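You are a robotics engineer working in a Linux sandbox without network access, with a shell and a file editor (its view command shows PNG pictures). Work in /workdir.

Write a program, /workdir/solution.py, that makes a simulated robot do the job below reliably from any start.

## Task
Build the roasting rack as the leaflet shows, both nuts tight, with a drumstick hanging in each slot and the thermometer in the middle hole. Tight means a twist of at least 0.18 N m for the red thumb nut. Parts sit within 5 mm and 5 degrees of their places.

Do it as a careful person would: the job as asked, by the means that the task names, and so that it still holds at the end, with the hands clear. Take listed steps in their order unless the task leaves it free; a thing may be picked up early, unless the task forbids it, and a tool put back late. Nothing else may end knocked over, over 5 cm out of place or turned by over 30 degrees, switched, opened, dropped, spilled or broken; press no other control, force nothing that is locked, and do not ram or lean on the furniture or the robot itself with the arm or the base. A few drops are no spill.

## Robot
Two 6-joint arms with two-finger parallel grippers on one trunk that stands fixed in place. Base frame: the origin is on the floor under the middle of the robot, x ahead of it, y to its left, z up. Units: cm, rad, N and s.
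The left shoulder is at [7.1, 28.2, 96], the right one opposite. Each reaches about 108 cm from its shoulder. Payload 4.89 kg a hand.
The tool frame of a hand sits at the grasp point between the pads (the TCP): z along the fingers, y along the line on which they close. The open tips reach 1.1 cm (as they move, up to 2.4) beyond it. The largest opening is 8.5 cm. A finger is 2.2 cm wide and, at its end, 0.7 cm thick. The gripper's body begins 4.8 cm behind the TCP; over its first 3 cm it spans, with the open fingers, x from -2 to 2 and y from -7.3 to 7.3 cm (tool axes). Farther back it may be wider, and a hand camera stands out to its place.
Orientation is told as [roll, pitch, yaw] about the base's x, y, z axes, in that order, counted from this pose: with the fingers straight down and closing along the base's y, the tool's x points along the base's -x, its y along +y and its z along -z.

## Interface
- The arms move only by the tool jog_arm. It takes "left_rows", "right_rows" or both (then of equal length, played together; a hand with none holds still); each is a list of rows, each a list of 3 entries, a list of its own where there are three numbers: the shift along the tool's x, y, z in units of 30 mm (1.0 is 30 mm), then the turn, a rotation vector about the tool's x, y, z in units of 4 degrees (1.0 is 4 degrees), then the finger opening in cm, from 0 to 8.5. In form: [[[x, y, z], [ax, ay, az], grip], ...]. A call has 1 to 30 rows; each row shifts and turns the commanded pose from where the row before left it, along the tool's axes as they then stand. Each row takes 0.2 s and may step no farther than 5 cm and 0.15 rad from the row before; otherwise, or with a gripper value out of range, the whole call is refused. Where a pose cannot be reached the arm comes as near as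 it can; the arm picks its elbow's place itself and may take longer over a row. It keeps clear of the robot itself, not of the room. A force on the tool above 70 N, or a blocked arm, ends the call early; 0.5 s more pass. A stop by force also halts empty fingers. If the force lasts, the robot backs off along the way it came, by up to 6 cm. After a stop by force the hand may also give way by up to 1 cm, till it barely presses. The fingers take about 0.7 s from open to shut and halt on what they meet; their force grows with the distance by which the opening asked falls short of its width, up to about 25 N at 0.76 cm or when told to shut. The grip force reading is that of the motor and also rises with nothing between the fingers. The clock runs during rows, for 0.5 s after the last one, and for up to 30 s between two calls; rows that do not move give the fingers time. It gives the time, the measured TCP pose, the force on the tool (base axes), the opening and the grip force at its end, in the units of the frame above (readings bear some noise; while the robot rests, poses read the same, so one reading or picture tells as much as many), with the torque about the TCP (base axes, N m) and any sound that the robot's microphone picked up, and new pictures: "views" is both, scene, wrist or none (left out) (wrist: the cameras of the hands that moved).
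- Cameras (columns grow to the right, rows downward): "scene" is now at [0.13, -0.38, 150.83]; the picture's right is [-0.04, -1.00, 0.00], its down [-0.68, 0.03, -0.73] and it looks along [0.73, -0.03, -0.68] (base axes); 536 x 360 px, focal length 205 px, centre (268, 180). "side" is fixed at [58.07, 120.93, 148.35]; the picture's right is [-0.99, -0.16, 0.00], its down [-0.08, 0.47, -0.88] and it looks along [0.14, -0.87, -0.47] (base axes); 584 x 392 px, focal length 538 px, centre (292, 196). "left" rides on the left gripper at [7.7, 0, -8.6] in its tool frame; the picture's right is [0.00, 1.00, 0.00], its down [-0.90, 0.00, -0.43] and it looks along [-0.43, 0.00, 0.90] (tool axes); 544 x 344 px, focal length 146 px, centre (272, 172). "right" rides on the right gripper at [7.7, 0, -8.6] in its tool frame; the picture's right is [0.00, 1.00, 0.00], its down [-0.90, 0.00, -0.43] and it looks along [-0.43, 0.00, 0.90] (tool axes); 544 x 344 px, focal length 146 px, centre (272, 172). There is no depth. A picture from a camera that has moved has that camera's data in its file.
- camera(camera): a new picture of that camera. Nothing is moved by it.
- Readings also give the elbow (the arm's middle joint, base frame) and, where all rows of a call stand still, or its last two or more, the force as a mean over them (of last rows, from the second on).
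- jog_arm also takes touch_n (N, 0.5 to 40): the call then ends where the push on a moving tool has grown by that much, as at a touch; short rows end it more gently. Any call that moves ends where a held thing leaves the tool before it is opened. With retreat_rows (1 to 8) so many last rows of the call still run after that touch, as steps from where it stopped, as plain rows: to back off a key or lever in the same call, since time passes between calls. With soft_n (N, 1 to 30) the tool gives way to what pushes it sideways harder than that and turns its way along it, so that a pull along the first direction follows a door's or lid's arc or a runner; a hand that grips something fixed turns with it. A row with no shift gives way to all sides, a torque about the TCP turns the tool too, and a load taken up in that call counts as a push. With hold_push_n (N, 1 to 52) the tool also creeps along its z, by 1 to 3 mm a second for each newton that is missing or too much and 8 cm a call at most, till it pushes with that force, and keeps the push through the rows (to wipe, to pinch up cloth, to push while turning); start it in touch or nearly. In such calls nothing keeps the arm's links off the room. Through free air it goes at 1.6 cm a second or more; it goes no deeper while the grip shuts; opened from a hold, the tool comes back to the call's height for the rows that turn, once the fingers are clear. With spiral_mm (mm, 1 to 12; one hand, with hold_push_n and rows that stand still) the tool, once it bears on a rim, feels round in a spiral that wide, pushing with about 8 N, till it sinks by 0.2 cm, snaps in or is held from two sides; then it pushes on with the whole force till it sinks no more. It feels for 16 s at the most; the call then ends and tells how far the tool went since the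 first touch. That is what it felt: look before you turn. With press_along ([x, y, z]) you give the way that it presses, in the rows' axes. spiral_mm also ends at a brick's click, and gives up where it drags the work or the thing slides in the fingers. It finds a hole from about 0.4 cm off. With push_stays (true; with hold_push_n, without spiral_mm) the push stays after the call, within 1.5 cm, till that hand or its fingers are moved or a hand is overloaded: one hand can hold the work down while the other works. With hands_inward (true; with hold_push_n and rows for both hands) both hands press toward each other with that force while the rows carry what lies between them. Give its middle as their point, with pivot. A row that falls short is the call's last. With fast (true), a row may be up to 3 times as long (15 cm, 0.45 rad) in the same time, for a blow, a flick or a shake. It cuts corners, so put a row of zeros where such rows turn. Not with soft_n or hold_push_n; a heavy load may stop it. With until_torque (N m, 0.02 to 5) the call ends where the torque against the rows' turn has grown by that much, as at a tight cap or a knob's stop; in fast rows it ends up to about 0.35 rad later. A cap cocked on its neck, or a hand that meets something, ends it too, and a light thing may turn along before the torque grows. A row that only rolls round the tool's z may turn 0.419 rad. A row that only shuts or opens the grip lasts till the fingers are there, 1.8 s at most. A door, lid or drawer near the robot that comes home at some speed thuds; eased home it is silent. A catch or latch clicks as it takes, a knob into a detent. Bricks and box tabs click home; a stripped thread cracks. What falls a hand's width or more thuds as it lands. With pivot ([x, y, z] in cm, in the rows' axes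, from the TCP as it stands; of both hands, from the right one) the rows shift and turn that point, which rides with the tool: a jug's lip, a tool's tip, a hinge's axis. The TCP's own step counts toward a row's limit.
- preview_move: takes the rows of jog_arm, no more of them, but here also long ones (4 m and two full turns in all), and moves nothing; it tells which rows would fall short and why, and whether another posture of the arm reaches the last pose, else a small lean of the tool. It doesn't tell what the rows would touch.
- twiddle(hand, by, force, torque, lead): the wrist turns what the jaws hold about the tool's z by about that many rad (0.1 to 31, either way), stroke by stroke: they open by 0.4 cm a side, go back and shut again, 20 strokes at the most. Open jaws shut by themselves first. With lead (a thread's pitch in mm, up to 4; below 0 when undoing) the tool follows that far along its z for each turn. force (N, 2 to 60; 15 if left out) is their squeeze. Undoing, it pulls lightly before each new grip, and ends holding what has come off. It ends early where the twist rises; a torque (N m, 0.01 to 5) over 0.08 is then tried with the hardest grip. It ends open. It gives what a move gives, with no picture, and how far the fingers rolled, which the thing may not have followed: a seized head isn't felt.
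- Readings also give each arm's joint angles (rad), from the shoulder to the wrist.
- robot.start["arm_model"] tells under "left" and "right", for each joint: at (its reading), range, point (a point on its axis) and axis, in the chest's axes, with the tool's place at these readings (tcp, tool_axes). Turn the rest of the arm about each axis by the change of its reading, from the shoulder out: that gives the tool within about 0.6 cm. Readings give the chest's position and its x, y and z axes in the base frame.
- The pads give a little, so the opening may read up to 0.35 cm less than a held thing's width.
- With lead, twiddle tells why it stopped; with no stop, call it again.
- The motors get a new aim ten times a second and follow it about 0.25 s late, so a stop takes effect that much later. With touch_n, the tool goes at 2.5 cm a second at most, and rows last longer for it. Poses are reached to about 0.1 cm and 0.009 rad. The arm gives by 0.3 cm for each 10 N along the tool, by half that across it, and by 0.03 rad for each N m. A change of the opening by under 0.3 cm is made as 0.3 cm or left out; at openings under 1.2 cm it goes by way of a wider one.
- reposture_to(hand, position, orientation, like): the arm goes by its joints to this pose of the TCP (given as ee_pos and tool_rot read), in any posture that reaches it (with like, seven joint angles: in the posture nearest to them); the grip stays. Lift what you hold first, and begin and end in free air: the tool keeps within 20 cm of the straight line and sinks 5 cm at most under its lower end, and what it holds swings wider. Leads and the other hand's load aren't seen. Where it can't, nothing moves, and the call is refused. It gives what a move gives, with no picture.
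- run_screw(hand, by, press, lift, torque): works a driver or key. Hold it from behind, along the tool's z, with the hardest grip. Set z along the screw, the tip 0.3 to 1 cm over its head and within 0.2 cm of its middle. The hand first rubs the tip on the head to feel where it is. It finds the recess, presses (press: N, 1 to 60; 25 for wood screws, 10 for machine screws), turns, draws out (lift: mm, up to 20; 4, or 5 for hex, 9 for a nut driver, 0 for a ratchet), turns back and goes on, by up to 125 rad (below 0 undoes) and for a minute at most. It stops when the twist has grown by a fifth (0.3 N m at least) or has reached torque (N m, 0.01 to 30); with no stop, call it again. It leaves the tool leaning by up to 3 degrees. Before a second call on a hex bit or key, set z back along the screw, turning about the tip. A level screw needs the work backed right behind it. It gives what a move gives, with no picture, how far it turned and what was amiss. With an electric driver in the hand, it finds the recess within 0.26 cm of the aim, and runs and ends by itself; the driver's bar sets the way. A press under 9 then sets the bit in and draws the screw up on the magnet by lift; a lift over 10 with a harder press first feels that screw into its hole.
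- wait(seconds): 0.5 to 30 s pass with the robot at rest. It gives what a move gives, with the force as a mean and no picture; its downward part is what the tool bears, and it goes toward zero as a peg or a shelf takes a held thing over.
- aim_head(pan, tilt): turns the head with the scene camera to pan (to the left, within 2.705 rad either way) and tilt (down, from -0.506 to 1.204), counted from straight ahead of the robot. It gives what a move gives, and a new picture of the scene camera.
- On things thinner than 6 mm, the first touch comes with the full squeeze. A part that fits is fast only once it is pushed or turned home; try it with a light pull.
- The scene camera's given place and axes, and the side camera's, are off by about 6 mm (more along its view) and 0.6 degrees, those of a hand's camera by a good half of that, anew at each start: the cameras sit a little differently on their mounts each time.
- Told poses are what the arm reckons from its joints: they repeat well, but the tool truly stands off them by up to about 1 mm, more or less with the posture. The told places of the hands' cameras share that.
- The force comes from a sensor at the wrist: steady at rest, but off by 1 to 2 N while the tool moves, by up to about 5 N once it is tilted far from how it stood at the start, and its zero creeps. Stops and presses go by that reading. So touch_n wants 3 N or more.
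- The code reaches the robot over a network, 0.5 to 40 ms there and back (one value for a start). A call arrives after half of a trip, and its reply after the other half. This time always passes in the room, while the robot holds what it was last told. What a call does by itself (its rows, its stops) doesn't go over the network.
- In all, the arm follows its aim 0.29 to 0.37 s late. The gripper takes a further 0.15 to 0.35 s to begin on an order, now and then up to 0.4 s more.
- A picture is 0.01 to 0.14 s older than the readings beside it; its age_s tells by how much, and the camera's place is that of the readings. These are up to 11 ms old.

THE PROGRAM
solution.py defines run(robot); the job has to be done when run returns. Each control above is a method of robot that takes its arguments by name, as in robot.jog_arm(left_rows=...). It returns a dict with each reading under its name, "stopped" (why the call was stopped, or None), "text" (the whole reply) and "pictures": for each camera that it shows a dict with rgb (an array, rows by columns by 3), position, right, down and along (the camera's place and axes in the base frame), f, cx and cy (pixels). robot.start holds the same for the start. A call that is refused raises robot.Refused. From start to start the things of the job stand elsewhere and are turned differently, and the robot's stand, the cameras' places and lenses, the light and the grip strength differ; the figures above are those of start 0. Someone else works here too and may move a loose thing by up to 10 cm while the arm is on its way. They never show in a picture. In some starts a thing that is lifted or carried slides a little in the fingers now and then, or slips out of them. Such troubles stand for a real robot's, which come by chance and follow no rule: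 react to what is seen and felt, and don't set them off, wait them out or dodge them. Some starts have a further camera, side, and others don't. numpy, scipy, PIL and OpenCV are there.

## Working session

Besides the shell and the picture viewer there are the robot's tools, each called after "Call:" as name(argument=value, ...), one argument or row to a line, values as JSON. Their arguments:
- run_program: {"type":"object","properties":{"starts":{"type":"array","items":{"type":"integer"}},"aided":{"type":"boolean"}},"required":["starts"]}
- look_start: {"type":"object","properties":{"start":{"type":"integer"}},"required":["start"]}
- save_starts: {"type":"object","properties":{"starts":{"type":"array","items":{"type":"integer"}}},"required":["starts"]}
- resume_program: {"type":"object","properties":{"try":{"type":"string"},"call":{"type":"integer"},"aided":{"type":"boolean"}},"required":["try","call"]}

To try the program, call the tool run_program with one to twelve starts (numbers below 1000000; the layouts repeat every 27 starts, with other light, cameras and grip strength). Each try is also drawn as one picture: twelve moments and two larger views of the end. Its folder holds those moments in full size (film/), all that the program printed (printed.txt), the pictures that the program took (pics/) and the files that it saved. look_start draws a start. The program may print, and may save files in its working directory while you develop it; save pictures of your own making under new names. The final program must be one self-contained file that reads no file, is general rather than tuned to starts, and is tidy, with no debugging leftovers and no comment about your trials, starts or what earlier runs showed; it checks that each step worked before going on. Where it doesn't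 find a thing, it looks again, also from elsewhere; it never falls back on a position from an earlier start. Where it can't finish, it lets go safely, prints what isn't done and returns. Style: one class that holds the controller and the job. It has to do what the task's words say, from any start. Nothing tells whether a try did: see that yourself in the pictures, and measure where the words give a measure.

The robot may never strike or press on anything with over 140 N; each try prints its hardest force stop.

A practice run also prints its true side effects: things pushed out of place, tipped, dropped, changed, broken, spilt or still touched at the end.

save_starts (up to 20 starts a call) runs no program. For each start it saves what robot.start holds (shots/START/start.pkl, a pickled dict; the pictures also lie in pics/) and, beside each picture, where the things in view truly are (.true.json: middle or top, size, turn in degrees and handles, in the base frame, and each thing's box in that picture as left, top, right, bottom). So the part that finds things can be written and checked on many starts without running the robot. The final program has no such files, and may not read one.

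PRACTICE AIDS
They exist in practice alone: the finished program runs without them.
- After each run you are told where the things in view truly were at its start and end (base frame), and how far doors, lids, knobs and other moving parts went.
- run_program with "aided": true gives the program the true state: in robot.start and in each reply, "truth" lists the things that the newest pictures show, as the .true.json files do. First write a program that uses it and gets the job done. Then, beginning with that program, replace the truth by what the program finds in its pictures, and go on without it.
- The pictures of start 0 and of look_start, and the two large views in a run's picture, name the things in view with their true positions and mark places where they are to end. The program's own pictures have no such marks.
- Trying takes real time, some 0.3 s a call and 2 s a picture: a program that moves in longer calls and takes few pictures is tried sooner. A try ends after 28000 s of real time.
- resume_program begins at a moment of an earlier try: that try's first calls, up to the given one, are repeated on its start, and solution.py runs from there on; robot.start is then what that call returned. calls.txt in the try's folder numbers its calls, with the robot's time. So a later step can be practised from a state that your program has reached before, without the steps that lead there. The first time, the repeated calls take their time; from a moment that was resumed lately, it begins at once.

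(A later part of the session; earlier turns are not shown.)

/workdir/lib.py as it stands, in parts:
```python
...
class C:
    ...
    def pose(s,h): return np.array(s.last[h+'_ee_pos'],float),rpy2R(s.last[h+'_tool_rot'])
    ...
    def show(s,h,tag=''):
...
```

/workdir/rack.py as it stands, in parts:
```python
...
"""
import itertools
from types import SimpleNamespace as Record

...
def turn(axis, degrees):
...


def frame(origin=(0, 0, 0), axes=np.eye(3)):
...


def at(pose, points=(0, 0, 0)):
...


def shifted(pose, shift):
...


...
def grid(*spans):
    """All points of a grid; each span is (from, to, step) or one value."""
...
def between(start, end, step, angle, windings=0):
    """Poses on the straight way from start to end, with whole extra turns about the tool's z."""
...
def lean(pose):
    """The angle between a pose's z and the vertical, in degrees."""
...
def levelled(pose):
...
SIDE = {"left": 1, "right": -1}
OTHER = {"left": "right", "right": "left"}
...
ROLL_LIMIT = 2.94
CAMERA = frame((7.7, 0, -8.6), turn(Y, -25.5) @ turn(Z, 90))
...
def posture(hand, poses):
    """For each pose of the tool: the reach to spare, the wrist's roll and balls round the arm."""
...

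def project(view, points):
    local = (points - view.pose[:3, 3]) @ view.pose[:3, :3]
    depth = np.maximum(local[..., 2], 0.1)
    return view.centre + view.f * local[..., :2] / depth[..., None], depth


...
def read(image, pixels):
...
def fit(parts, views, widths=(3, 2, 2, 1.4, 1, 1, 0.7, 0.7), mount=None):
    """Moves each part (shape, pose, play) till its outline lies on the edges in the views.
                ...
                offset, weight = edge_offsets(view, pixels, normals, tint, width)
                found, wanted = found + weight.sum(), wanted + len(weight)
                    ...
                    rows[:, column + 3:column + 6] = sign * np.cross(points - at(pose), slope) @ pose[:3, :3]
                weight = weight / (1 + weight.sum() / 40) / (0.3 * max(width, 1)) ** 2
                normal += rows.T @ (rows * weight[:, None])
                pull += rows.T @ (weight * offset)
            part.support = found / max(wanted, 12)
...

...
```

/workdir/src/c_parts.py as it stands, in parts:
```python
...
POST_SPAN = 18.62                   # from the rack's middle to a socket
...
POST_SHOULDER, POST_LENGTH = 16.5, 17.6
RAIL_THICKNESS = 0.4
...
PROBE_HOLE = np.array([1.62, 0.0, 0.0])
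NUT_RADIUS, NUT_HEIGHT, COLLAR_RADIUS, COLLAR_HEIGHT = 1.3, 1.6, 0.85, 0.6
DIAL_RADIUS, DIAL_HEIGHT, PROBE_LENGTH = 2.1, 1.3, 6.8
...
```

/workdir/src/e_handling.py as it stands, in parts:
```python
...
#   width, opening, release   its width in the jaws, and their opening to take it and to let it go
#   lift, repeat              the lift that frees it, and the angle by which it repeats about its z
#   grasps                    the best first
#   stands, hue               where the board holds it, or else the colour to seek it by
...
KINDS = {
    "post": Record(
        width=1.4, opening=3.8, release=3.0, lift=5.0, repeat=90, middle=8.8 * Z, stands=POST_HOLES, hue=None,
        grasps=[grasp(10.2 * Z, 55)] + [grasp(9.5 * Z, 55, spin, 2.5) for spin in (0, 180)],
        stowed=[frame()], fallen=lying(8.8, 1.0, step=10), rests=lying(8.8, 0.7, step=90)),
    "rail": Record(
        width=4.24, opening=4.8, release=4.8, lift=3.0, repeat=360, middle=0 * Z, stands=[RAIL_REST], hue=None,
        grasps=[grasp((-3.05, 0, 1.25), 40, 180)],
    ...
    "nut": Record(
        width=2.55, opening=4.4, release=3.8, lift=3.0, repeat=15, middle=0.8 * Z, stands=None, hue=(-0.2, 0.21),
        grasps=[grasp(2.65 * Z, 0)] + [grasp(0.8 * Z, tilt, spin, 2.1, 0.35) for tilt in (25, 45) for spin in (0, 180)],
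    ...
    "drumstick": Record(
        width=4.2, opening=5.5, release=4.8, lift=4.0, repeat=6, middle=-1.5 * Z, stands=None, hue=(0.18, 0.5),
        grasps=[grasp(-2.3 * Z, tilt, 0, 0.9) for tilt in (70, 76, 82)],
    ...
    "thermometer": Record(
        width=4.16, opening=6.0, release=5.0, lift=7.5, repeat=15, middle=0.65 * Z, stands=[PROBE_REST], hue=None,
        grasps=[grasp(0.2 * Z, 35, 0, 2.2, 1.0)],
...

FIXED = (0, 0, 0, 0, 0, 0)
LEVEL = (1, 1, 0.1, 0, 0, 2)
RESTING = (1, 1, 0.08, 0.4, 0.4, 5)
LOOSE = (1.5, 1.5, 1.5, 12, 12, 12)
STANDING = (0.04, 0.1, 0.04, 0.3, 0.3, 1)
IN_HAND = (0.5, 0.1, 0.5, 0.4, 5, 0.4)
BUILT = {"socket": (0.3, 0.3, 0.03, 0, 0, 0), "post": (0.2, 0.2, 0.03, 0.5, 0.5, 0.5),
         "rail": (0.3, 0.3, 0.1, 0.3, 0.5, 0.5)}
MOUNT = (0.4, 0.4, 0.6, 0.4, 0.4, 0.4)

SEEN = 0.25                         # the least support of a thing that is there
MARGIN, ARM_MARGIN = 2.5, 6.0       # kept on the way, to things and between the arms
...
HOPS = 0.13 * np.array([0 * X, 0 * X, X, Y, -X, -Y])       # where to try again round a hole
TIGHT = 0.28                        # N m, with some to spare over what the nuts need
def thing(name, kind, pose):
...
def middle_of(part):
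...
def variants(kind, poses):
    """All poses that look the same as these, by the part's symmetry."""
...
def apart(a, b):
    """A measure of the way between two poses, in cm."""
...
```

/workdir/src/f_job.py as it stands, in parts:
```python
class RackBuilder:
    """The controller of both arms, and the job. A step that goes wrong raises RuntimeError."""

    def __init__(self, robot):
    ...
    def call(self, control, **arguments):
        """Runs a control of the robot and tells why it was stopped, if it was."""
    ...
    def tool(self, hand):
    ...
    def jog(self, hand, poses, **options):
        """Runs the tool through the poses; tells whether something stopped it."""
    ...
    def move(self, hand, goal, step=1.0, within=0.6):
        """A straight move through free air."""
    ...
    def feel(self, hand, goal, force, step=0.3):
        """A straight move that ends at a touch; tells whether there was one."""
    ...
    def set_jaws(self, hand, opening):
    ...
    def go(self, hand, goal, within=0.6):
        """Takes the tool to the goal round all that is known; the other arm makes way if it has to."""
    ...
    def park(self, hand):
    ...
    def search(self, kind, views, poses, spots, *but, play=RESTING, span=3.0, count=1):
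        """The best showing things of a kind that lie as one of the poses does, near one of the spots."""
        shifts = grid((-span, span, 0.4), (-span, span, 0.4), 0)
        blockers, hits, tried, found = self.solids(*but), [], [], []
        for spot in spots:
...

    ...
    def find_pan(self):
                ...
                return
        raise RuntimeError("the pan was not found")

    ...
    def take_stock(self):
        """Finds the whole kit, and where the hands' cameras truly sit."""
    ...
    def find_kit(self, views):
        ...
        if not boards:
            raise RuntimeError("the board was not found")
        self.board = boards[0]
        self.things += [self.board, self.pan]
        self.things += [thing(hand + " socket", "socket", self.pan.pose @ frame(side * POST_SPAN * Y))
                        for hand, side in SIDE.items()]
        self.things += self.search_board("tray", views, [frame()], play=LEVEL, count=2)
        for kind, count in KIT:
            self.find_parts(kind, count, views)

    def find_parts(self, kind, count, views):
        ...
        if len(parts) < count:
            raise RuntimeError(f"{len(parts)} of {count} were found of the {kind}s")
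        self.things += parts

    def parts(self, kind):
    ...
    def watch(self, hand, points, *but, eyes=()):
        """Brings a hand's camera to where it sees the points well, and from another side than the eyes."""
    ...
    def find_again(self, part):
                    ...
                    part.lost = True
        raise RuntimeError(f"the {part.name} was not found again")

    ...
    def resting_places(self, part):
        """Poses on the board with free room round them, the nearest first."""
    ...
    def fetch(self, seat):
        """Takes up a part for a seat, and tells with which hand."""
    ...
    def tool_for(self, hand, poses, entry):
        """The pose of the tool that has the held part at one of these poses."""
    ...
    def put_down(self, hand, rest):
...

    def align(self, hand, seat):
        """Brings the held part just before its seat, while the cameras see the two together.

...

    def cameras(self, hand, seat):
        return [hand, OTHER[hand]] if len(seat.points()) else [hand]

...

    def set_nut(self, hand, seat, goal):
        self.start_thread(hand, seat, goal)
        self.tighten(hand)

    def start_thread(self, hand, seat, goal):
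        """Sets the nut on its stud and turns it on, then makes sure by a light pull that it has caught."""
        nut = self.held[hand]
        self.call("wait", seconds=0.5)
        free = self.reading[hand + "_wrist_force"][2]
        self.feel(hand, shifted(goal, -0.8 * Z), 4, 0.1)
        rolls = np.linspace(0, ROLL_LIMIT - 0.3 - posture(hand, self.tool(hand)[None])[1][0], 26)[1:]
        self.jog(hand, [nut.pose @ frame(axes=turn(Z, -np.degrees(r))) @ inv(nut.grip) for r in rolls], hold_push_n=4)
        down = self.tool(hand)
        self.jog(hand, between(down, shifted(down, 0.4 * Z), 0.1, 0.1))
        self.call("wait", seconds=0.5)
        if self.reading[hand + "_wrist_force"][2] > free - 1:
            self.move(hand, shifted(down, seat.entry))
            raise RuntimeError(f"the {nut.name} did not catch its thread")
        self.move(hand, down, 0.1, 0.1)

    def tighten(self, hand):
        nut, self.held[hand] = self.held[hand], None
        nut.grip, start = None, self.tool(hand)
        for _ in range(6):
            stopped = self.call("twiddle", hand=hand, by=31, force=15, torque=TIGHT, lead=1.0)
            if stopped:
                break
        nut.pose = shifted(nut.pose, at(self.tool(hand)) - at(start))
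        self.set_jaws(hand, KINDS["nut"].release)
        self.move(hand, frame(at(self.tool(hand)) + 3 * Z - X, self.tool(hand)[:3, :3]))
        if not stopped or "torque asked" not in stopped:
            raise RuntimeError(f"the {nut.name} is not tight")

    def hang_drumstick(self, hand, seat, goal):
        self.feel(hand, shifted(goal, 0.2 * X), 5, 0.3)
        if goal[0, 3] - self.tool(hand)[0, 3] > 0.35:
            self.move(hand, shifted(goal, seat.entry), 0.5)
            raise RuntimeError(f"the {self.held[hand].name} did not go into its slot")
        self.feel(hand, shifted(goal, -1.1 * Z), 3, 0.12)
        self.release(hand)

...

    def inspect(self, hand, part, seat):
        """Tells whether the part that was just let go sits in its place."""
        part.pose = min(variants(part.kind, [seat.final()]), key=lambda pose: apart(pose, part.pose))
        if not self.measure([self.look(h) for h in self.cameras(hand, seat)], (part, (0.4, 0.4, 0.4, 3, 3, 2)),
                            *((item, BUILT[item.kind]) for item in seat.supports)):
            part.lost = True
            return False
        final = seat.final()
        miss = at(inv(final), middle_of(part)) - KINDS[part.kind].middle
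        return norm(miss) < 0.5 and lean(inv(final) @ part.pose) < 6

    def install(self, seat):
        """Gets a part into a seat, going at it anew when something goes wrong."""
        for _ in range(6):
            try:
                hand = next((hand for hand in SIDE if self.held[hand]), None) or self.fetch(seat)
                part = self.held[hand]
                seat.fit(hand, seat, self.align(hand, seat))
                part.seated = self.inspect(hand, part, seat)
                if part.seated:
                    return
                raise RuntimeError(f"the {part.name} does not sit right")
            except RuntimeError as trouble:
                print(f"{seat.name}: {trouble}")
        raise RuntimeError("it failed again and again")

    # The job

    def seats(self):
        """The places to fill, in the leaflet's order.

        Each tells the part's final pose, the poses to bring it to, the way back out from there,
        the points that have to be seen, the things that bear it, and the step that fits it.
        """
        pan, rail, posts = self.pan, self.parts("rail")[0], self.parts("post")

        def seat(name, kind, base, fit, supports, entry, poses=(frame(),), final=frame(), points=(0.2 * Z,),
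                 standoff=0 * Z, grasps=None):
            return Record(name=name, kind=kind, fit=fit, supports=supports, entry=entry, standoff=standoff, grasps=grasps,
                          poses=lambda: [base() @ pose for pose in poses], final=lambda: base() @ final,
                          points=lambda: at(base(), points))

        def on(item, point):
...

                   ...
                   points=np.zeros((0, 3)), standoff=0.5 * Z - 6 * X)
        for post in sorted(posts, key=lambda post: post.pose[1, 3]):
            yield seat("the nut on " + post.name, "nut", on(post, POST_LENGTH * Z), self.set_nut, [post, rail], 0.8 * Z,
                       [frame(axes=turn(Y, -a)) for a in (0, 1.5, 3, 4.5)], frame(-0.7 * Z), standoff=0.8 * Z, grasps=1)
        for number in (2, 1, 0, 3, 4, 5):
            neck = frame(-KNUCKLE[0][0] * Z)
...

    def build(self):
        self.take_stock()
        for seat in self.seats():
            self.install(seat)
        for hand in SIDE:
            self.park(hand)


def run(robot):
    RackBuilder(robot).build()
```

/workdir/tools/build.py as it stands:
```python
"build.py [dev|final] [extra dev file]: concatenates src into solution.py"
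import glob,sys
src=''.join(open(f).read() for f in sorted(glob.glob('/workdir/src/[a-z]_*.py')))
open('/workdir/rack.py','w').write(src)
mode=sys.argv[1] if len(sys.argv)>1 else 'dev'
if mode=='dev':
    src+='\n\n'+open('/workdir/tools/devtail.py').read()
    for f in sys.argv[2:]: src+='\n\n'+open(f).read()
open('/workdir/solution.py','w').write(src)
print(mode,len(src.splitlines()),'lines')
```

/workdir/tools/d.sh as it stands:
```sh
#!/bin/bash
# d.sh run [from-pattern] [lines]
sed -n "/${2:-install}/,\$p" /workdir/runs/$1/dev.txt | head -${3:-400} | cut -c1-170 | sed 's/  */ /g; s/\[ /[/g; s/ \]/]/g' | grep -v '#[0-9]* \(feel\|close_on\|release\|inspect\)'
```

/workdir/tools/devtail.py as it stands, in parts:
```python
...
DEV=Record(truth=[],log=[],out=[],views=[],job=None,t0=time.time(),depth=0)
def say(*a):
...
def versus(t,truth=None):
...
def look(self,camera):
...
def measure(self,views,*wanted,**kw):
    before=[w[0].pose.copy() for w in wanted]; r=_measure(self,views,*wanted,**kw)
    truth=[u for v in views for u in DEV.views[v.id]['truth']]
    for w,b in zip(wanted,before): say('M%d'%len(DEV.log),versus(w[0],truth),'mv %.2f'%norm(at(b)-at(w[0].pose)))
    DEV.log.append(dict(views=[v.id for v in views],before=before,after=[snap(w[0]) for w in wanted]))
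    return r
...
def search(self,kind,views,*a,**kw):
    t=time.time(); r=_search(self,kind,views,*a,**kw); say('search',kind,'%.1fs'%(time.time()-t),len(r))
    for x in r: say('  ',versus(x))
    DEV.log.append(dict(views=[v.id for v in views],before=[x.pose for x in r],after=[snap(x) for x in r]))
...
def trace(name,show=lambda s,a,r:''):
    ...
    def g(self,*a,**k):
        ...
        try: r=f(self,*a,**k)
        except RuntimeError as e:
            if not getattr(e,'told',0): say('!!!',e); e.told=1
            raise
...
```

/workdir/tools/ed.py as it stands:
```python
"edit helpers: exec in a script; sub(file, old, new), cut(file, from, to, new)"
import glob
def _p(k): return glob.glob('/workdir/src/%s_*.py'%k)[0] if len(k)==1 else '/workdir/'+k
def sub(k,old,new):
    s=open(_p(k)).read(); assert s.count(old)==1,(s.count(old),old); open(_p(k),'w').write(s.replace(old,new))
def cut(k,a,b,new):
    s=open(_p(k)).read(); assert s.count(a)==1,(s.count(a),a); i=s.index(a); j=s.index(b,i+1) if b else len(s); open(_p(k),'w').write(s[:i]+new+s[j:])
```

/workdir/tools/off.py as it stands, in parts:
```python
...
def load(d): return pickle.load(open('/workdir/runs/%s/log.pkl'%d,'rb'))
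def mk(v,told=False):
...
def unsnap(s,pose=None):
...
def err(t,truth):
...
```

```bash
cd /workdir; ls runs; tools/d.sh 024_start3 install 140; cat /tmp/t5.py
```

```text
003_start10
004_start0
005_start0
006_start1
007_start1
008_start1
009_start1
010_start1
011_start1
012_start14
012_start2
012_start26
012_start3
012_start7
012_start8
013_start3
014_start100
014_start101
014_start102
014_start103
014_start104
014_start105
014_start106
014_start107
014_start108
014_start109
014_start110
014_start111
015_start3
016_start3
017_start3
018_start3
019_start3
020_start3
021_start1
021_start10
021_start12
021_start18
021_start22
021_start26
021_start5
021_start6
022_start3
023_start3
024_start3
 69.5 #46 install the post in the right socket
 69.5 #46 take left post 1
 87.1 M8 post 1 sup 0.49 at [70.51 37.42 84.39] lean 0.3/0 E[0.01 -0.08 -0.21] mv 0.05
 89.4 M9 post 1 sup 0.49 at [70.54 37.42 84.44] lean 0.5/0 E[0.04 -0.08 -0.16] mv 0.05
 92.4 -> False short [0.03 0.02 0.1] p [70.52, 37.41, 85.74] F [1.4, 1.5, -1.0] T [-0.1, -0.09, -0.2] gap 3.82/0.0
 95.0 -> p [70.53, 37.44, 85.83] F [1.5, 3.1, -0.4] T [0.08, -0.06, -0.19] gap 1.36/45.0
 97.3 #57 align left the post in the right socket
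 112.5 M10 post 1 sup 0.45 at [84.18 -12.73 89.22] lean 0.3/0 E[0.08 -0.03 -0.28] mv 0.08
 112.5 M10 right socket sup 0.73 at [84.51 5.94 77.13] lean 0.0/0 E[0.01 -0.06 -0.07] mv 0.05
 115.9 M11 post 1 sup 0.48 at [84.17 -12.6 88.62] lean 0.4/1 E[-0.03 -0. 0.02] mv 0.22
 115.9 M11 right socket sup 0.74 at [84.5 5.96 77.12] lean 0.0/0 E[0. -0.04 -0.08] mv 0.03
 123.0 -> False short [0.07 0.03 -0.34] p [84.18, -12.64, 85.79] F [3.2, 2.1, 2.8] T [0.11, -0.08, -0.13] gap 1.36/44.5
 129.8 M12 post 1 sup 0.47 at [84.21 -12.64 84.35] lean 0.5/0 E[0.01 -0.04 -0.25] mv 0.18
 129.8 M12 right socket sup 0.74 at [84.5 5.95 77.12] lean 0.0/0 E[0. -0.05 -0.08] mv 0.01
 129.8 #78 install the post in the left socket
 129.8 #78 take left post 2
 136.5 M13 post 2 sup 0.48 at [70.51 44.46 84.38] lean 0.4/0 E[0.01 -0.04 -0.22] mv 0.12
 138.7 M14 post 2 sup 0.50 at [70.53 44.48 84.4] lean 0.5/0 E[0.03 -0.02 -0.2] mv 0.04
 141.8 -> False short [-0.04 -0.01 -0.02] p [70.58, 44.5, 85.82] F [1.9, 0.9, -0.1] T [-0.04, 0.07, -0.1] gap 3.82/0.0
 144.3 -> p [70.57, 44.51, 85.83] F [1.9, 1.1, 0.1] T [-0.03, 0.03, -0.11] gap 1.36/44.8
 146.6 #90 align left the post in the left socket
 161.4 M15 post 2 sup 0.44 at [84.2 24.57 89.21] lean 0.1/0 E[-0. -0.03 -0.19] mv 0.11
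 161.4 M15 left socket sup 0.72 at [84.49 5.91 77.13] lean 0.0/0 E[-0.01 -0.09 -0.07] mv 0.08
 164.7 M16 post 2 sup 0.42 at [84.08 24.56 88.64] lean 1.3/1 E[-0.12 -0.04 0.04] mv 0.24
 164.7 M16 left socket sup 0.66 at [84.49 5.9 77.14] lean 0.0/0 E[-0.01 -0.1 -0.06] mv 0.02
 167.8 M17 post 2 sup 0.37 at [84.28 24.55 88.25] lean 0.8/1 E[-0.02 -0.05 -0.25] mv 0.28
 167.8 M17 left socket sup 0.65 at [84.48 5.91 77.14] lean 0.0/0 E[-0.02 -0.09 -0.06] mv 0.02
 174.9 -> False short [0.04 -0.02 -0.19] p [84.39, 24.55, 85.86] F [-1.3, 1.1, 2.6] T [0.04, -0.66, -0.05] gap 1.36/44.8
 181.3 M18 post 2 sup 0.49 at [84.1 24.54 84.42] lean 1.1/0 E[0. -0.06 -0.18] mv 0.30
 181.3 M18 left socket sup 0.72 at [84.38 5.92 77.14] lean 0.0/0 E[-0.12 -0.08 -0.06] mv 0.10
 181.3 #117 install the rail
 181.3 #117 take left rail
 195.8 M19 rail sup 0.48 at [97.14 5.95 76.9] lean 1.2/0 E[0.14 -0.05 -0.1] mv 0.08
 198.3 M20 rail sup 0.49 at [97.13 5.94 76.94] lean 1.4/0 E[0.13 -0.06 -0.06] mv 0.04
 201.4 -> False short [0.06 -0.05 -0.08] p [94.18, 5.99, 78.54] F [0.6, 1.6, 0.5] T [-0.15, 0.0, -0.15] gap 4.84/0.0
 204.6 -> p [94.26, 5.99, 78.52] F [1.3, 0.7, -0.2] T [-0.04, 0.01, -0.07] gap 4.25/44.5
 206.3 #131 align left the rail
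 215.2 M21 rail sup 0.47 at [78.13 5.87 94.58] lean 0.7/2 E[0.13 -0.03 -0.02] mv 0.11
 215.2 M21 post 1 sup 0.49 at [84.39 -12.76 84.36] lean 0.2/0 E[0.19 -0.16 -0.24] mv 0.18
 215.2 M21 post 2 sup 0.50 at [84.19 24.6 84.43] lean 0.8/0 E[0.09 -0. -0.17] mv 0.14
 218.8 M22 rail sup 0.50 at [84.12 5.89 93.95] lean 0.4/1 E[0.02 -0.01 -0.05] mv 0.06
 222.9 -> True short [-0.08 0.04 -0.54] p [81.43, 5.91, 94.0] F [1.6, 1.0, 0.2] T [-0.09, 0.12, -0.1] gap 4.25/44.6
 228.5 M23 rail sup 0.56 at [84.24 5.86 92.49] lean 1.3/0 E[0.04 -0.04 -0.01] mv 0.20
 228.5 M23 post 1 sup 0.71 at [84.35 -12.55 84.36] lean 0.1/0 E[0.15 0.05 -0.24] mv 0.19
 228.5 M23 post 2 sup 0.57 at [84.15 24.41 84.43] lean 0.7/0 E[0.05 -0.19 -0.17] mv 0.17
 228.5 #146 install the nut on post 1
 228.5 #146 take right nut 1
 233.9 M24 nut 1 sup 0.40 at [66.57 -9.69 75.64] lean 0.2/0 E[0.17 0.11 -0.56] mv 0.34
 236.1 M25 nut 1 sup 0.56 at [66.7 -9.65 75.4] lean 0.2/0 E[0.3 0.15 -0.8] mv 0.28
 239.5 -> True short [-0.01 0. -0.3] p [66.71, -9.65, 77.55] F [-0.3, -0.1, 1.3] T [-0.02, -0.04, 0.03] gap 4.41/0.2
 242.1 -> p [66.76, -9.69, 77.75] F [-0.4, -0.4, 3.9] T [-0.05, 0.02, 0.02] gap 2.57/44.6
 243.8 #157 align right the nut on post 1
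 253.2 M26 nut 1 sup 0.47 at [84.08 -12.6 96.19] lean 4.2/0 E[0.08 0.1 -0.21] mv 0.67
 253.2 M26 post 1 sup 0.50 at [84.28 -12.48 84.4] lean 0.2/0 E[0.08 0.12 -0.2] mv 0.13
 253.2 M26 rail sup 0.44 at [84.24 5.87 92.43] lean 1.0/0 E[0.04 -0.03 -0.07] mv 0.06
 256.8 M27 nut 1 sup 0.50 at [84.41 -12.44 94.71] lean 0.3/4 E[0.11 0.06 -0.29] mv 0.12
 256.8 M27 post 1 sup 0.47 at [84.28 -12.57 84.4] lean 0.6/0 E[0.08 0.03 -0.2] mv 0.15
 256.8 M27 rail sup 0.46 at [84.24 5.86 92.41] lean 1.0/0 E[0.04 -0.04 -0.09] mv 0.03
 256.8 #169 start_thread right the nut on post 1
 261.8 -> True short [-0.04 -0. -0.52] p [84.52, -12.5, 95.64] F [-0.5, 0.2, 0.3] T [-0.14, -0.03, 0.03] gap 2.57/44.9
 272.4 #176 tighten right
 405.6 #179 twiddle STOP the twist at the wrist rose to the torque asked for
 447.0 M28 nut 1 sup 0.36 at [84.44 -12.54 93.38] lean 3.1/0 E[0.04 0.06 -0.12] mv 0.18
 447.0 M28 post 1 sup 0.36 at [83.66 -12.58 84.4] lean 1.5/0 E[-0.74 0.02 -0.2] mv 0.67
 447.0 M28 rail sup 0.45 at [84.11 5.96 92.45] lean 1.2/0 E[0.11 -0.04 -0.05] mv 0.18
 447.0 #186 take right nut 1
 450.0 M29 nut 1 sup 0.49 at [84.5 -12.52 93.14] lean 3.1/0 E[0.1 0.08 -0.36] mv 0.25
 452.4 M30 nut 1 sup 0.52 at [84.61 -12.52 92.89] lean 3.0/0 E[0.21 0.08 -0.61] mv 0.28
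 452.4 #192 find_again nut 1
 492.1 search nut 5.4s 0
 526.0 search nut 7.4s 0
 562.1 search nut 8.7s 0
 599.3 search nut 9.5s 0
 599.3 !!! the nut 1 was not found again
 599.3 #270 find_again nut 1
 638.2 search nut 5.3s 0
 672.0 search nut 8.0s 0
 708.7 search nut 9.5s 0
 746.5 search nut 9.7s 0
 746.5 !!! the nut 1 was not found again
 746.5 #346 find_again nut 1
 785.6 search nut 5.0s 0
 819.4 search nut 7.5s 0
 855.9 search nut 9.5s 0
 893.7 search nut 9.4s 0
 893.7 !!! the nut 1 was not found again
 893.7 #422 find_again nut 1
 932.4 search nut 4.9s 0
 965.8 search nut 8.7s 0
1003.1 search nut 8.5s 0
1042.0 search nut 9.6s 0
1042.0 !!! the nut 1 was not found again
1042.0 #498 find_again nut 1
1080.5 search nut 5.6s 0
1114.8 search nut 7.6s 0
1151.2 search nut 8.9s 0
1188.4 search nut 9.9s 0
1188.4 !!! the nut 1 was not found again
1188.4 !!! it failed again and again
Traceback (most recent call last):
 File "solution.py", line 1401, in run
 try: (globals().get('dev_main') or RackBuilder.build)(job)
 ~~~~~~~~~~~~~~~~~~~~~~~~~~~~~~~~~~~~~~~~~~~~~~~~^^^^^
 File "solution.py", line 1317, in build
 self.install(seat)
 ~~~~~~~~~~~~^^^^^^
 File "solution.py", line 1382, in g
 try: r=f(self,*a,**k)
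 ~^^^^^^^^^^^^^
 File "solution.py", line 1273, in install
 raise RuntimeError("it failed again and again")
RuntimeError: it failed again and again

exec(open('/workdir/tools/off.py').read())
L=load('024_start3'); ims=[]
for m,c in ((24,(66.4,-9.8,76.2)),(25,(66.4,-9.8,76.2)),(26,(84.2,-12.6,95)),(27,(84.2,-12.6,94)),(28,(84.2,-12.6,93))):
    e=L['log'][m]; P=[unsnap(s) for s in e['after']]
    for i in e['views']:
        v=mk(L['views'][i]); q,d=project(v,np.array(c)); q=q.astype(int); r=int(2.8*146/d)
        ims.append(overlay(v,P,280,(q[0]-r,q[1]-r,q[0]+r,q[1]+r)))
save('v/a.png',ims,4)
```

```bash
cd /workdir && cat > tools/refit.py <<'EOF'
"refit.py run [from] [to]: replays logged measurements offline"
exec(open('/workdir/tools/off.py').read())
L=load(sys.argv[1]); a,b=(list(map(int,sys.argv[2:4]))+[8,999][len(sys.argv[2:4]):])
for m,e in list(enumerate(L['log']))[a:b]:
    if not e['after'] or len(e['views'])>3: continue
    V=[mk(L['views'][i]) for i in e['views']]; T=[u for v in V for u in v.v['truth']]
    P=[unsnap(s,p) for s,p in zip(e['after'],e['before'])]
    e0=[err(p,T) for p in P]
    fit(P,V)
    for p,s,x in zip(P,e['after'],e0):
        if p.kind!='socket': print('M%d %-8s before %s old %s new %s sup %.2f lean %.1f/%.1f'%(m,p.name,x,err(unsnap(s),T),err(p,T),p.support,lean(s['pose']),lean(p.pose)))
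EOF
python - <<'EOF'
exec(open('/workdir/tools/ed.py').read())
sub('d','''                weight = weight / (1 + weight.sum() / 40) / (0.3 * max(width, 1)) ** 2
                normal += rows.T @ (rows * weight[:, None])
''','''                weight = weight / (1 + weight.sum() / 20) / (0.4 * max(width, 1)) ** 2
                swell = weight / (weight.sum() + GLOW ** -2)
                rows, offset = rows - swell @ rows, offset - swell @ offset
                normal += rows.T @ (rows * weight[:, None])
''')
sub('d','''

def project(view, points):''','''

GLOW = 0.5                          # pixels by which a whole outline may seem too wide or too narrow


def project(view, points):''')
sub('c','= 1.3, 1.6, 0.85, 0.6','= 1.27, 1.6, 0.85, 0.6')
EOF
python tools/refit.py 024_start3 8 31 | sed 's/  */ /g; s/\[ /[/g; s/ \]/]/g'
```

```text
M8 post 1 before [-0. -0.08 -0.25] old [0.01 -0.08 -0.21] new [-0.01 -0.07 -0.2] sup 0.48 lean 0.3/0.2
M9 post 1 before [0.01 -0.08 -0.21] old [0.04 -0.08 -0.16] new [-0.01 -0.08 -0.14] sup 0.49 lean 0.5/0.1
M10 post 1 before [0.12 0.03 -0.22] old [0.08 -0.03 -0.28] new [0.07 -0.02 -0.33] sup 0.44 lean 0.3/0.2
M11 post 1 before [-0.03 -0.02 -0.19] old [-0.03 -0. 0.02] new [-0.04 -0. 0.02] sup 0.47 lean 0.4/0.5
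M12 post 1 before [0.02 -0.06 -0.08] old [0.01 -0.04 -0.25] new [0.01 -0.07 -0.22] sup 0.45 lean 0.5/0.4
M13 post 2 before [0.03 -0.07 -0.34] old [0.01 -0.04 -0.22] new [0.02 -0.04 -0.26] sup 0.46 lean 0.4/0.4
M14 post 2 before [0.01 -0.04 -0.22] old [0.03 -0.02 -0.2] new [0. -0.02 -0.2] sup 0.49 lean 0.5/0.4
M15 post 2 before [0.05 0.02 -0.2] old [-0. -0.03 -0.19] new [0.02 -0.04 -0.17] sup 0.44 lean 0.1/0.6
M16 post 2 before [0.02 -0.04 -0.18] old [-0.12 -0.04 0.04] new [-0.1 -0.06 0.04] sup 0.40 lean 1.3/1.0
M17 post 2 before [-0.09 -0.09 -0.02] old [-0.02 -0.05 -0.25] new [-0.04 -0.07 -0.2] sup 0.36 lean 0.8/0.3
M18 post 2 before [0.12 -0.07 -0.06] old [0. -0.06 -0.18] new [0.01 -0.06 -0.16] sup 0.48 lean 1.1/1.1
M19 rail before [0.08 -0. -0.07] old [0.14 -0.05 -0.1] new [0.1 -0.05 -0.08] sup 0.47 lean 1.2/0.8
M20 rail before [0.14 -0.05 -0.1] old [0.13 -0.06 -0.06] new [0.12 -0.06 -0.06] sup 0.48 lean 1.4/1.3
M21 rail before [0.08 0.01 -0.1] old [0.13 -0.03 -0.02] new [0.13 -0.03 -0.] sup 0.47 lean 0.7/0.8
M21 post 1 before [0.01 -0.04 -0.25] old [0.19 -0.16 -0.24] new [0.16 -0.14 -0.24] sup 0.49 lean 0.2/0.2
M21 post 2 before [0. -0.06 -0.18] old [0.09 -0. -0.17] new [0.05 -0.04 -0.18] sup 0.49 lean 0.8/1.0
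M22 rail before [0.07 0.01 -0.06] old [0.02 -0.01 -0.05] new [0.01 -0.02 -0.02] sup 0.51 lean 0.4/1.7
M23 rail before [0.03 0. -0.2] old [0.04 -0.04 -0.01] new [0.03 -0.04 -0.01] sup 0.55 lean 1.3/0.3
M23 post 1 before [0.19 -0.16 -0.24] old [0.15 0.05 -0.24] new [0.15 0.06 -0.24] sup 0.71 lean 0.1/0.1
M23 post 2 before [0.09 -0. -0.17] old [0.05 -0.19 -0.17] new [0.03 -0.23 -0.18] sup 0.62 lean 0.7/0.8
M24 nut 1 before [-0.01 -0.02 -0.3] old [0.17 0.11 -0.56] new [0.04 0.08 -0.32] sup 0.43 lean 0.2/0.3
M25 nut 1 before [0.17 0.11 -0.56] old [0.3 0.15 -0.8] new [0.17 0.12 -0.57] sup 0.58 lean 0.2/0.2
M26 nut 1 before [0.38 0.12 -0.77] old [0.08 0.1 -0.21] new [0.02 0.08 -0.12] sup 0.43 lean 4.2/1.1
M26 post 1 before [0.15 0.05 -0.24] old [0.08 0.12 -0.2] new [0.12 0.08 -0.23] sup 0.48 lean 0.2/0.4
M26 rail before [0.04 -0.04 -0.01] old [0.04 -0.03 -0.07] new [0.03 -0.03 -0.07] sup 0.44 lean 1.0/1.0
M27 nut 1 before [0.06 0.05 -0.19] old [0.11 0.06 -0.29] new [0.05 0.05 -0.21] sup 0.49 lean 0.3/1.4
M27 post 1 before [0.08 0.12 -0.2] old [0.08 0.03 -0.2] new [0.12 0.03 -0.2] sup 0.46 lean 0.6/0.3
M27 rail before [0.04 -0.03 -0.07] old [0.04 -0.04 -0.09] new [0.03 -0.04 -0.09] sup 0.46 lean 1.0/0.9
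M28 nut 1 before [-0.07 0.11 -0.2] old [0.04 0.06 -0.12] new [0.01 0.07 -0.1] sup 0.37 lean 3.1/3.2
M28 post 1 before [-0.12 0.03 -0.2] old [-0.74 0.02 -0.2] new [-0.1 -0.03 -0.2] sup 0.30 lean 1.5/0.6
M28 rail before [0.24 -0.14 -0.09] old [0.11 -0.04 -0.05] new [0.1 -0.04 -0.05] sup 0.45 lean 1.2/1.1
M29 nut 1 before [0.04 0.06 -0.12] old [0.1 0.08 -0.36] new [-0.05 0.08 -0.12] sup 0.52 lean 3.1/3.1
M30 nut 1 before [0.1 0.08 -0.36] old [0.21 0.08 -0.61] new [0.05 0.08 -0.36] sup 0.52 lean 3.0/3.1
```

```bash
cd /workdir && python - <<'EOF'
exec(open('/workdir/tools/ed.py').read())
sub('d','''                swell = weight / (weight.sum() + GLOW ** -2)
                rows, offset = rows - swell @ rows, offset - swell @ offset
                normal += rows.T @ (rows * weight[:, None])
                pull += rows.T @ (weight * offset)
''','''                weighted = weight[:, None] * (rows - weight @ rows / (weight.sum() + GLOW ** -2))
                normal += weighted.T @ rows
                pull += weighted.T @ offset
''')
sub('e','''#   lift, repeat              the lift that frees it, and the angle by which it repeats about its z
''','''#   lift, repeat, pivot       the lift that frees it, the angle by which it repeats about its z,
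#                             and the angle by which it may pivot between the pads
''')
sub('e','lift=5.0, repeat=90, ','lift=5.0, repeat=90, pivot=3,\n        ')
sub('e','lift=3.0, repeat=360, ','lift=3.0, repeat=360, pivot=4,\n        ')
sub('e','lift=3.0, repeat=15, ','lift=3.0, repeat=15, pivot=1.2,\n        ')
sub('e','lift=4.0, repeat=6, ','lift=4.0, repeat=6, pivot=5,\n        ')
sub('e','lift=7.5, repeat=15, ','lift=7.5, repeat=15, pivot=3,\n        ')
cut('e','FIXED = ','SEEN = ','''FIXED = (0, 0, 0, 0, 0, 0)
LEVEL = (1, 1, 0, 0, 0, 2)
RESTING = (1, 1, 0.03, 0.3, 0.3, 5)
LOOSE = (1.5, 1.5, 1.5, 12, 12, 12)
STANDING = (0.04, 0.1, 0.02, 0.3, 0.3, 1)
LET_GO = (0.4, 0.4, 0.4, 3, 3, 2)
BUILT = {"socket": (0.3, 0.3, 0.03, 0, 0, 0), "post": (0.12, 0.12, 0, 0.4, 0.4, 0.5),
         "rail": (0.1, 0.1, 0.05, 0.1, 0.3, 0.3)}
MOUNT = (0.4, 0.4, 0.6, 0.4, 0.4, 0.4)

''')
sub('f','''        shifts = grid((-span, span, 0.4), (-span, span, 0.4), 0)
''','''        step = min(span / 7, 0.4)
        shifts = grid((-span, span, step), (-span, span, step), 0)
''')
sub('f','''        self.things += [self.board, self.pan]
        self.things += [thing(hand + " socket", "socket", self.pan.pose @ frame(side * POST_SPAN * Y))
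                        for hand, side in SIDE.items()]
''','''        self.things += [self.board, self.pan]
        self.things += [thing(hand + " socket", "socket", self.pan.pose @ frame(side * POST_SPAN * Y))
                        for hand, side in SIDE.items()]
        for item in self.things[1:]:
            item.seated = True
''')
sub('f','''        raise RuntimeError(f"the {part.name} was not found again")''','''        raise LookupError(f"the {part.name} was not found again")''')
sub('f','''A step that goes wrong raises RuntimeError."""''','''

    A step that goes wrong raises RuntimeError and is tried anew; a missing thing raises LookupError.
    """''')
sub('f','and the job. \n','and the job.\n')
sub('f','raise RuntimeError("the pan was not found")','raise LookupError("the pan was not found")')
sub('f','raise RuntimeError("the board was not found")','raise LookupError("the board was not found")')
sub('f','raise RuntimeError(f"{len(parts)} of {count} were found of the {kind}s")','raise LookupError(f"{len(parts)} of {count} {kind}s were found")')
cut('f','    def align(self','    def cameras','''    def track_rack(self, views, *but):
        """Follows the rack, which may slide on the board, by its rail; all that is on it moves along."""
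        rail = self.parts("rail")[0]
        poses = [frame(axes=turn(Z, a) @ rail.pose[:3, :3]) for a in np.arange(-2, 2.1, 0.5)]
        for found in self.search("rail", views, poses, [at(rail.pose)], rail, *but, play=LEVEL, span=1.0):
            motion = found.pose @ inv(rail.pose)
            for item in self.things:
                if item.seated:
                    item.pose = motion @ item.pose

    def observe(self, cameras, part, play, supports):
        """Measures a part together with the things that are to bear it; tells whether all of them show."""
        views = [self.look(camera) for camera in cameras]
        if self.parts("rail")[0].seated:
            self.track_rack(views, part)
        return self.measure(views, (part, play), *((item, BUILT[item.kind]) for item in supports))

    def align(self, hand, seat):
        """Brings the held part just before its seat, while the cameras see the two together.

        Returns the pose of the tool that has it seated.
        """
        part = self.held[hand]
        self.go(hand, shifted(self.tool_for(hand, seat.poses(), seat.entry), seat.entry + seat.standoff), 0.3)
        if OTHER[hand] in self.cameras(hand, seat):
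            self.opening[OTHER[hand]] = 2.0
            self.watch(OTHER[hand], seat.points(), part, eyes=[at(self.tool(hand) @ CAMERA)])
        in_hand = (0.5, 0.1, 0.5, 0.4, KINDS[part.kind].pivot, 0.4)
        for attempt in range(4):
            supports = [] if attempt and part.kind == "rail" else seat.supports
            if not self.observe(self.cameras(hand, seat), part, in_hand, supports):
                raise RuntimeError(f"the {part.name} or its place does not show")
            goal = self.tool_for(hand, seat.poses(), seat.entry)
            if attempt and apart(self.tool(hand), shifted(goal, seat.entry)) < 0.4:
                break
            self.move(hand, shifted(goal, seat.entry), 0.7, 0.3)
        return goal

''')
cut('f','    def set_nut(','    def hang_drumstick','''    def set_nut(self, hand, seat, goal):
        self.park(OTHER[hand])
        for hop in HOPS[1:]:
            self.move(hand, shifted(goal, hop + seat.entry - 0.2 * Z), 0.5, 0.3)
            if self.start_thread(hand, shifted(goal, hop)):
                return self.tighten(hand)
            self.move(hand, shifted(self.tool(hand), 0.6 * Z), 0.3)
        raise RuntimeError(f"the {self.held[hand].name} did not catch its thread")

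    def start_thread(self, hand, goal):
        """Sets the nut on its stud and turns it on; a light pull then tells whether it has caught."""
        nut = self.held[hand]
        self.call("wait", seconds=0.5)
        free = self.reading[hand + "_wrist_force"][2]
        self.feel(hand, shifted(goal, -0.8 * Z), 4, 0.1)
        forth = min(ROLL_LIMIT - 0.3 - posture(hand, self.tool(hand)[None])[1][0], 3.5)
        back = min(forth - 2.5, 0)
        rolls = np.r_[np.arange(0, back, -0.14), np.arange(back, forth, 0.14)]
        self.jog(hand, [nut.pose @ frame(axes=turn(Z, -np.degrees(r))) @ inv(nut.grip) for r in rolls], hold_push_n=4)
        down = self.tool(hand)
        self.jog(hand, between(down, shifted(down, 0.4 * Z), 0.1, 0.1))
        self.call("wait", seconds=0.5)
        if self.reading[hand + "_wrist_force"][2] > free - 1:
            return False
        self.move(hand, down, 0.1, 0.1)
        return True

    def tighten(self, hand):
        nut, self.held[hand] = self.held[hand], None
        nut.grip, start = None, self.tool(hand)
        for _ in range(6):
            stopped = self.call("twiddle", hand=hand, by=31, force=15, torque=TIGHT, lead=1.0)
            if stopped:
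                break
        nut.pose = shifted(nut.pose, at(self.tool(hand)) - at(start))
        self.set_jaws(hand, KINDS["nut"].release)
        self.move(hand, shifted(self.tool(hand), 3 * Z))
        if not stopped or "torque asked" not in stopped:
            raise RuntimeError(f"the {nut.name} is not tight")

''')
cut('f','    def inspect(','    # The job','''    def inspect(self, hand, part, seat):
        """Makes sure that the part which was just let go sits in its place."""
        part.pose = min(variants(part.kind, [seat.final()]), key=lambda pose: apart(pose, part.pose))
        if not self.observe([hand] if part.kind == "nut" else self.cameras(hand, seat), part, LET_GO, []):
            part.lost = True
            raise RuntimeError(f"the {part.name} does not show in its place")
        final = seat.final()
        miss = at(inv(final), middle_of(part)) - KINDS[part.kind].middle
        if norm(miss) > seat.allowed or lean(inv(final) @ part.pose) > 6:
            raise RuntimeError(f"the {part.name} does not sit right")
        part.pose, part.seated = shifted(part.pose, -miss[2] * Z), True
        if part.kind == "rail":
            part.pose = levelled(part.pose)
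            for post in self.parts("post"):
                side = np.sign(at(inv(part.pose), at(post.pose))[1])
                post.pose = part.pose @ frame(side * POST_SPAN * Y - (POST_SHOULDER + RAIL_THICKNESS) * Z)

    def install(self, seat):
        """Gets a part into a seat, going at it anew when something goes wrong."""
        for _ in range(5):
            try:
                hand = next((hand for hand in SIDE if self.held[hand]), None) or self.fetch(seat)
                part = self.held[hand]
                seat.fit(hand, seat, self.align(hand, seat))
                return self.inspect(hand, part, seat)
            except RuntimeError as trouble:
                print(f"Trouble with {seat.name}: {trouble}.")
        raise RuntimeError(f"{seat.name} failed again and again")

    def stand_clear(self):
        """Puts down what the hands still hold and takes them away from the work."""
        for hand in SIDE:
            for rest in self.resting_places(self.held[hand])[:12] if self.held[hand] else []:
                with contextlib.suppress(RuntimeError):
                    if self.held[hand]:
                        self.put_down(hand, rest)
            with contextlib.suppress(RuntimeError):
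                self.park(hand)

''')
sub('a','import itertools\n','import contextlib\nimport itertools\n')
sub('f','''                 standoff=0 * Z, grasps=None):
            return Record(name=name, kind=kind, fit=fit, supports=supports, entry=entry, standoff=standoff, grasps=grasps,
''','''                 standoff=0 * Z, grasps=None, allowed=0.6):
            return Record(name=name, kind=kind, fit=fit, supports=supports, entry=entry, standoff=standoff, grasps=grasps, allowed=allowed,
''')
cut('f','        for post in sorted(posts, key','        for number in','''        for post, name in zip(sorted(posts, key=lambda post: post.pose[1, 3]), ("the right nut", "the left nut")):
            yield seat(name, "nut", on(post, POST_LENGTH * Z), self.set_nut, [post], 0.8 * Z,
                       [frame(axes=turn(Y, -a)) for a in (0, 1.5, 3, 4.5)], frame(-0.7 * Z), points=(0.2 * Z, 2.4 * Z),
                       standoff=0.8 * Z, grasps=1, allowed=1.0)
''')
cut('f','    def build(self)','\n\ndef run','''    def build(self):
        undone, seats = ["the whole rack"], []
        try:
            self.take_stock()
            seats = self.seats()
            for seat in seats:
                undone = [seat.name]
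                self.install(seat)
            print("The rack is built.")
        except (RuntimeError, LookupError) as trouble:
            print(f"Stopped, as {trouble}. Not done: {', '.join(undone + [seat.name for seat in seats])}.")
        self.stand_clear()
''')
sub('tools/devtail.py','''        except RuntimeError as e:
            if not getattr(e,'told',0): say('!!!',e); e.told=1''','''        except (RuntimeError,LookupError) as e:
            if not getattr(e,'told',0):
                say('!!!',e if type(e) in (RuntimeError,LookupError) else traceback.format_exc()); e.told=1; DEV.bad=getattr(DEV,'bad',0)+1
                if DEV.bad>5: raise Exception('dev: too many troubles')''')
sub('tools/devtail.py','''say('search',kind,'%.1fs'%(time.time()-t),len(r))
    for x in r: say('  ',versus(x))''','''truth=[u for v in views for u in DEV.views[v.id]['truth']]
    if kw.get('span')!=1 or not r: say('search',kind,'%.1fs'%(time.time()-t),len(r))
    for x in r: say('S%d'%len(DEV.log),versus(x,truth))''')
EOF
python tools/build.py dev && python tools/refit.py 024_start3 19 31 | sed 's/  */ /g; s/\[ /[/g; s/ \]/]/g' | head -30
```

```text
dev 1473 lines
M19 rail before [0.08 -0. -0.07] old [0.14 -0.05 -0.1] new [0.1 -0.05 -0.08] sup 0.47 lean 1.2/0.9
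M20 rail before [0.14 -0.05 -0.1] old [0.13 -0.06 -0.06] new [0.12 -0.06 -0.06] sup 0.48 lean 1.4/1.2
M21 rail before [0.08 0.01 -0.1] old [0.13 -0.03 -0.02] new [0.13 -0.03 -0.] sup 0.47 lean 0.7/0.9
M21 post 1 before [0.01 -0.04 -0.25] old [0.19 -0.16 -0.24] new [0.17 -0.15 -0.24] sup 0.50 lean 0.2/0.2
M21 post 2 before [0. -0.06 -0.18] old [0.09 -0. -0.17] new [0.06 -0.03 -0.18] sup 0.49 lean 0.8/1.0
M22 rail before [0.07 0.01 -0.06] old [0.02 -0.01 -0.05] new [0.01 -0.02 -0.02] sup 0.50 lean 0.4/1.6
M23 rail before [0.03 0. -0.2] old [0.04 -0.04 -0.01] new [0.03 -0.04 -0.01] sup 0.55 lean 1.3/0.4
M23 post 1 before [0.19 -0.16 -0.24] old [0.15 0.05 -0.24] new [0.15 0.06 -0.24] sup 0.71 lean 0.1/0.1
M23 post 2 before [0.09 -0. -0.17] old [0.05 -0.19 -0.17] new [0.03 -0.23 -0.18] sup 0.61 lean 0.7/0.8
M24 nut 1 before [-0.01 -0.02 -0.3] old [0.17 0.11 -0.56] new [0.04 0.08 -0.32] sup 0.42 lean 0.2/0.3
M25 nut 1 before [0.17 0.11 -0.56] old [0.3 0.15 -0.8] new [0.17 0.12 -0.57] sup 0.58 lean 0.2/0.2
M26 nut 1 before [0.38 0.12 -0.77] old [0.08 0.1 -0.21] new [0.03 0.09 -0.14] sup 0.46 lean 4.2/1.6
M26 post 1 before [0.15 0.05 -0.24] old [0.08 0.12 -0.2] new [0.11 0.08 -0.22] sup 0.48 lean 0.2/0.4
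M26 rail before [0.04 -0.04 -0.01] old [0.04 -0.03 -0.07] new [0.03 -0.03 -0.07] sup 0.44 lean 1.0/1.0
M27 nut 1 before [0.06 0.05 -0.19] old [0.11 0.06 -0.29] new [0.07 0.05 -0.23] sup 0.49 lean 0.3/1.3
M27 post 1 before [0.08 0.12 -0.2] old [0.08 0.03 -0.2] new [0.12 0.03 -0.2] sup 0.46 lean 0.6/0.3
M27 rail before [0.04 -0.03 -0.07] old [0.04 -0.04 -0.09] new [0.04 -0.04 -0.09] sup 0.46 lean 1.0/1.0
M28 nut 1 before [-0.07 0.11 -0.2] old [0.04 0.06 -0.12] new [0.02 0.07 -0.11] sup 0.38 lean 3.1/3.3
M28 post 1 before [-0.12 0.03 -0.2] old [-0.74 0.02 -0.2] new [-0.11 -0.03 -0.2] sup 0.30 lean 1.5/0.5
M28 rail before [0.24 -0.14 -0.09] old [0.11 -0.04 -0.05] new [0.1 -0.03 -0.05] sup 0.45 lean 1.2/1.1
M29 nut 1 before [0.04 0.06 -0.12] old [0.1 0.08 -0.36] new [-0.04 0.08 -0.13] sup 0.51 lean 3.1/3.1
M30 nut 1 before [0.1 0.08 -0.36] old [0.21 0.08 -0.61] new [0.05 0.08 -0.37] sup 0.52 lean 3.0/3.1
```

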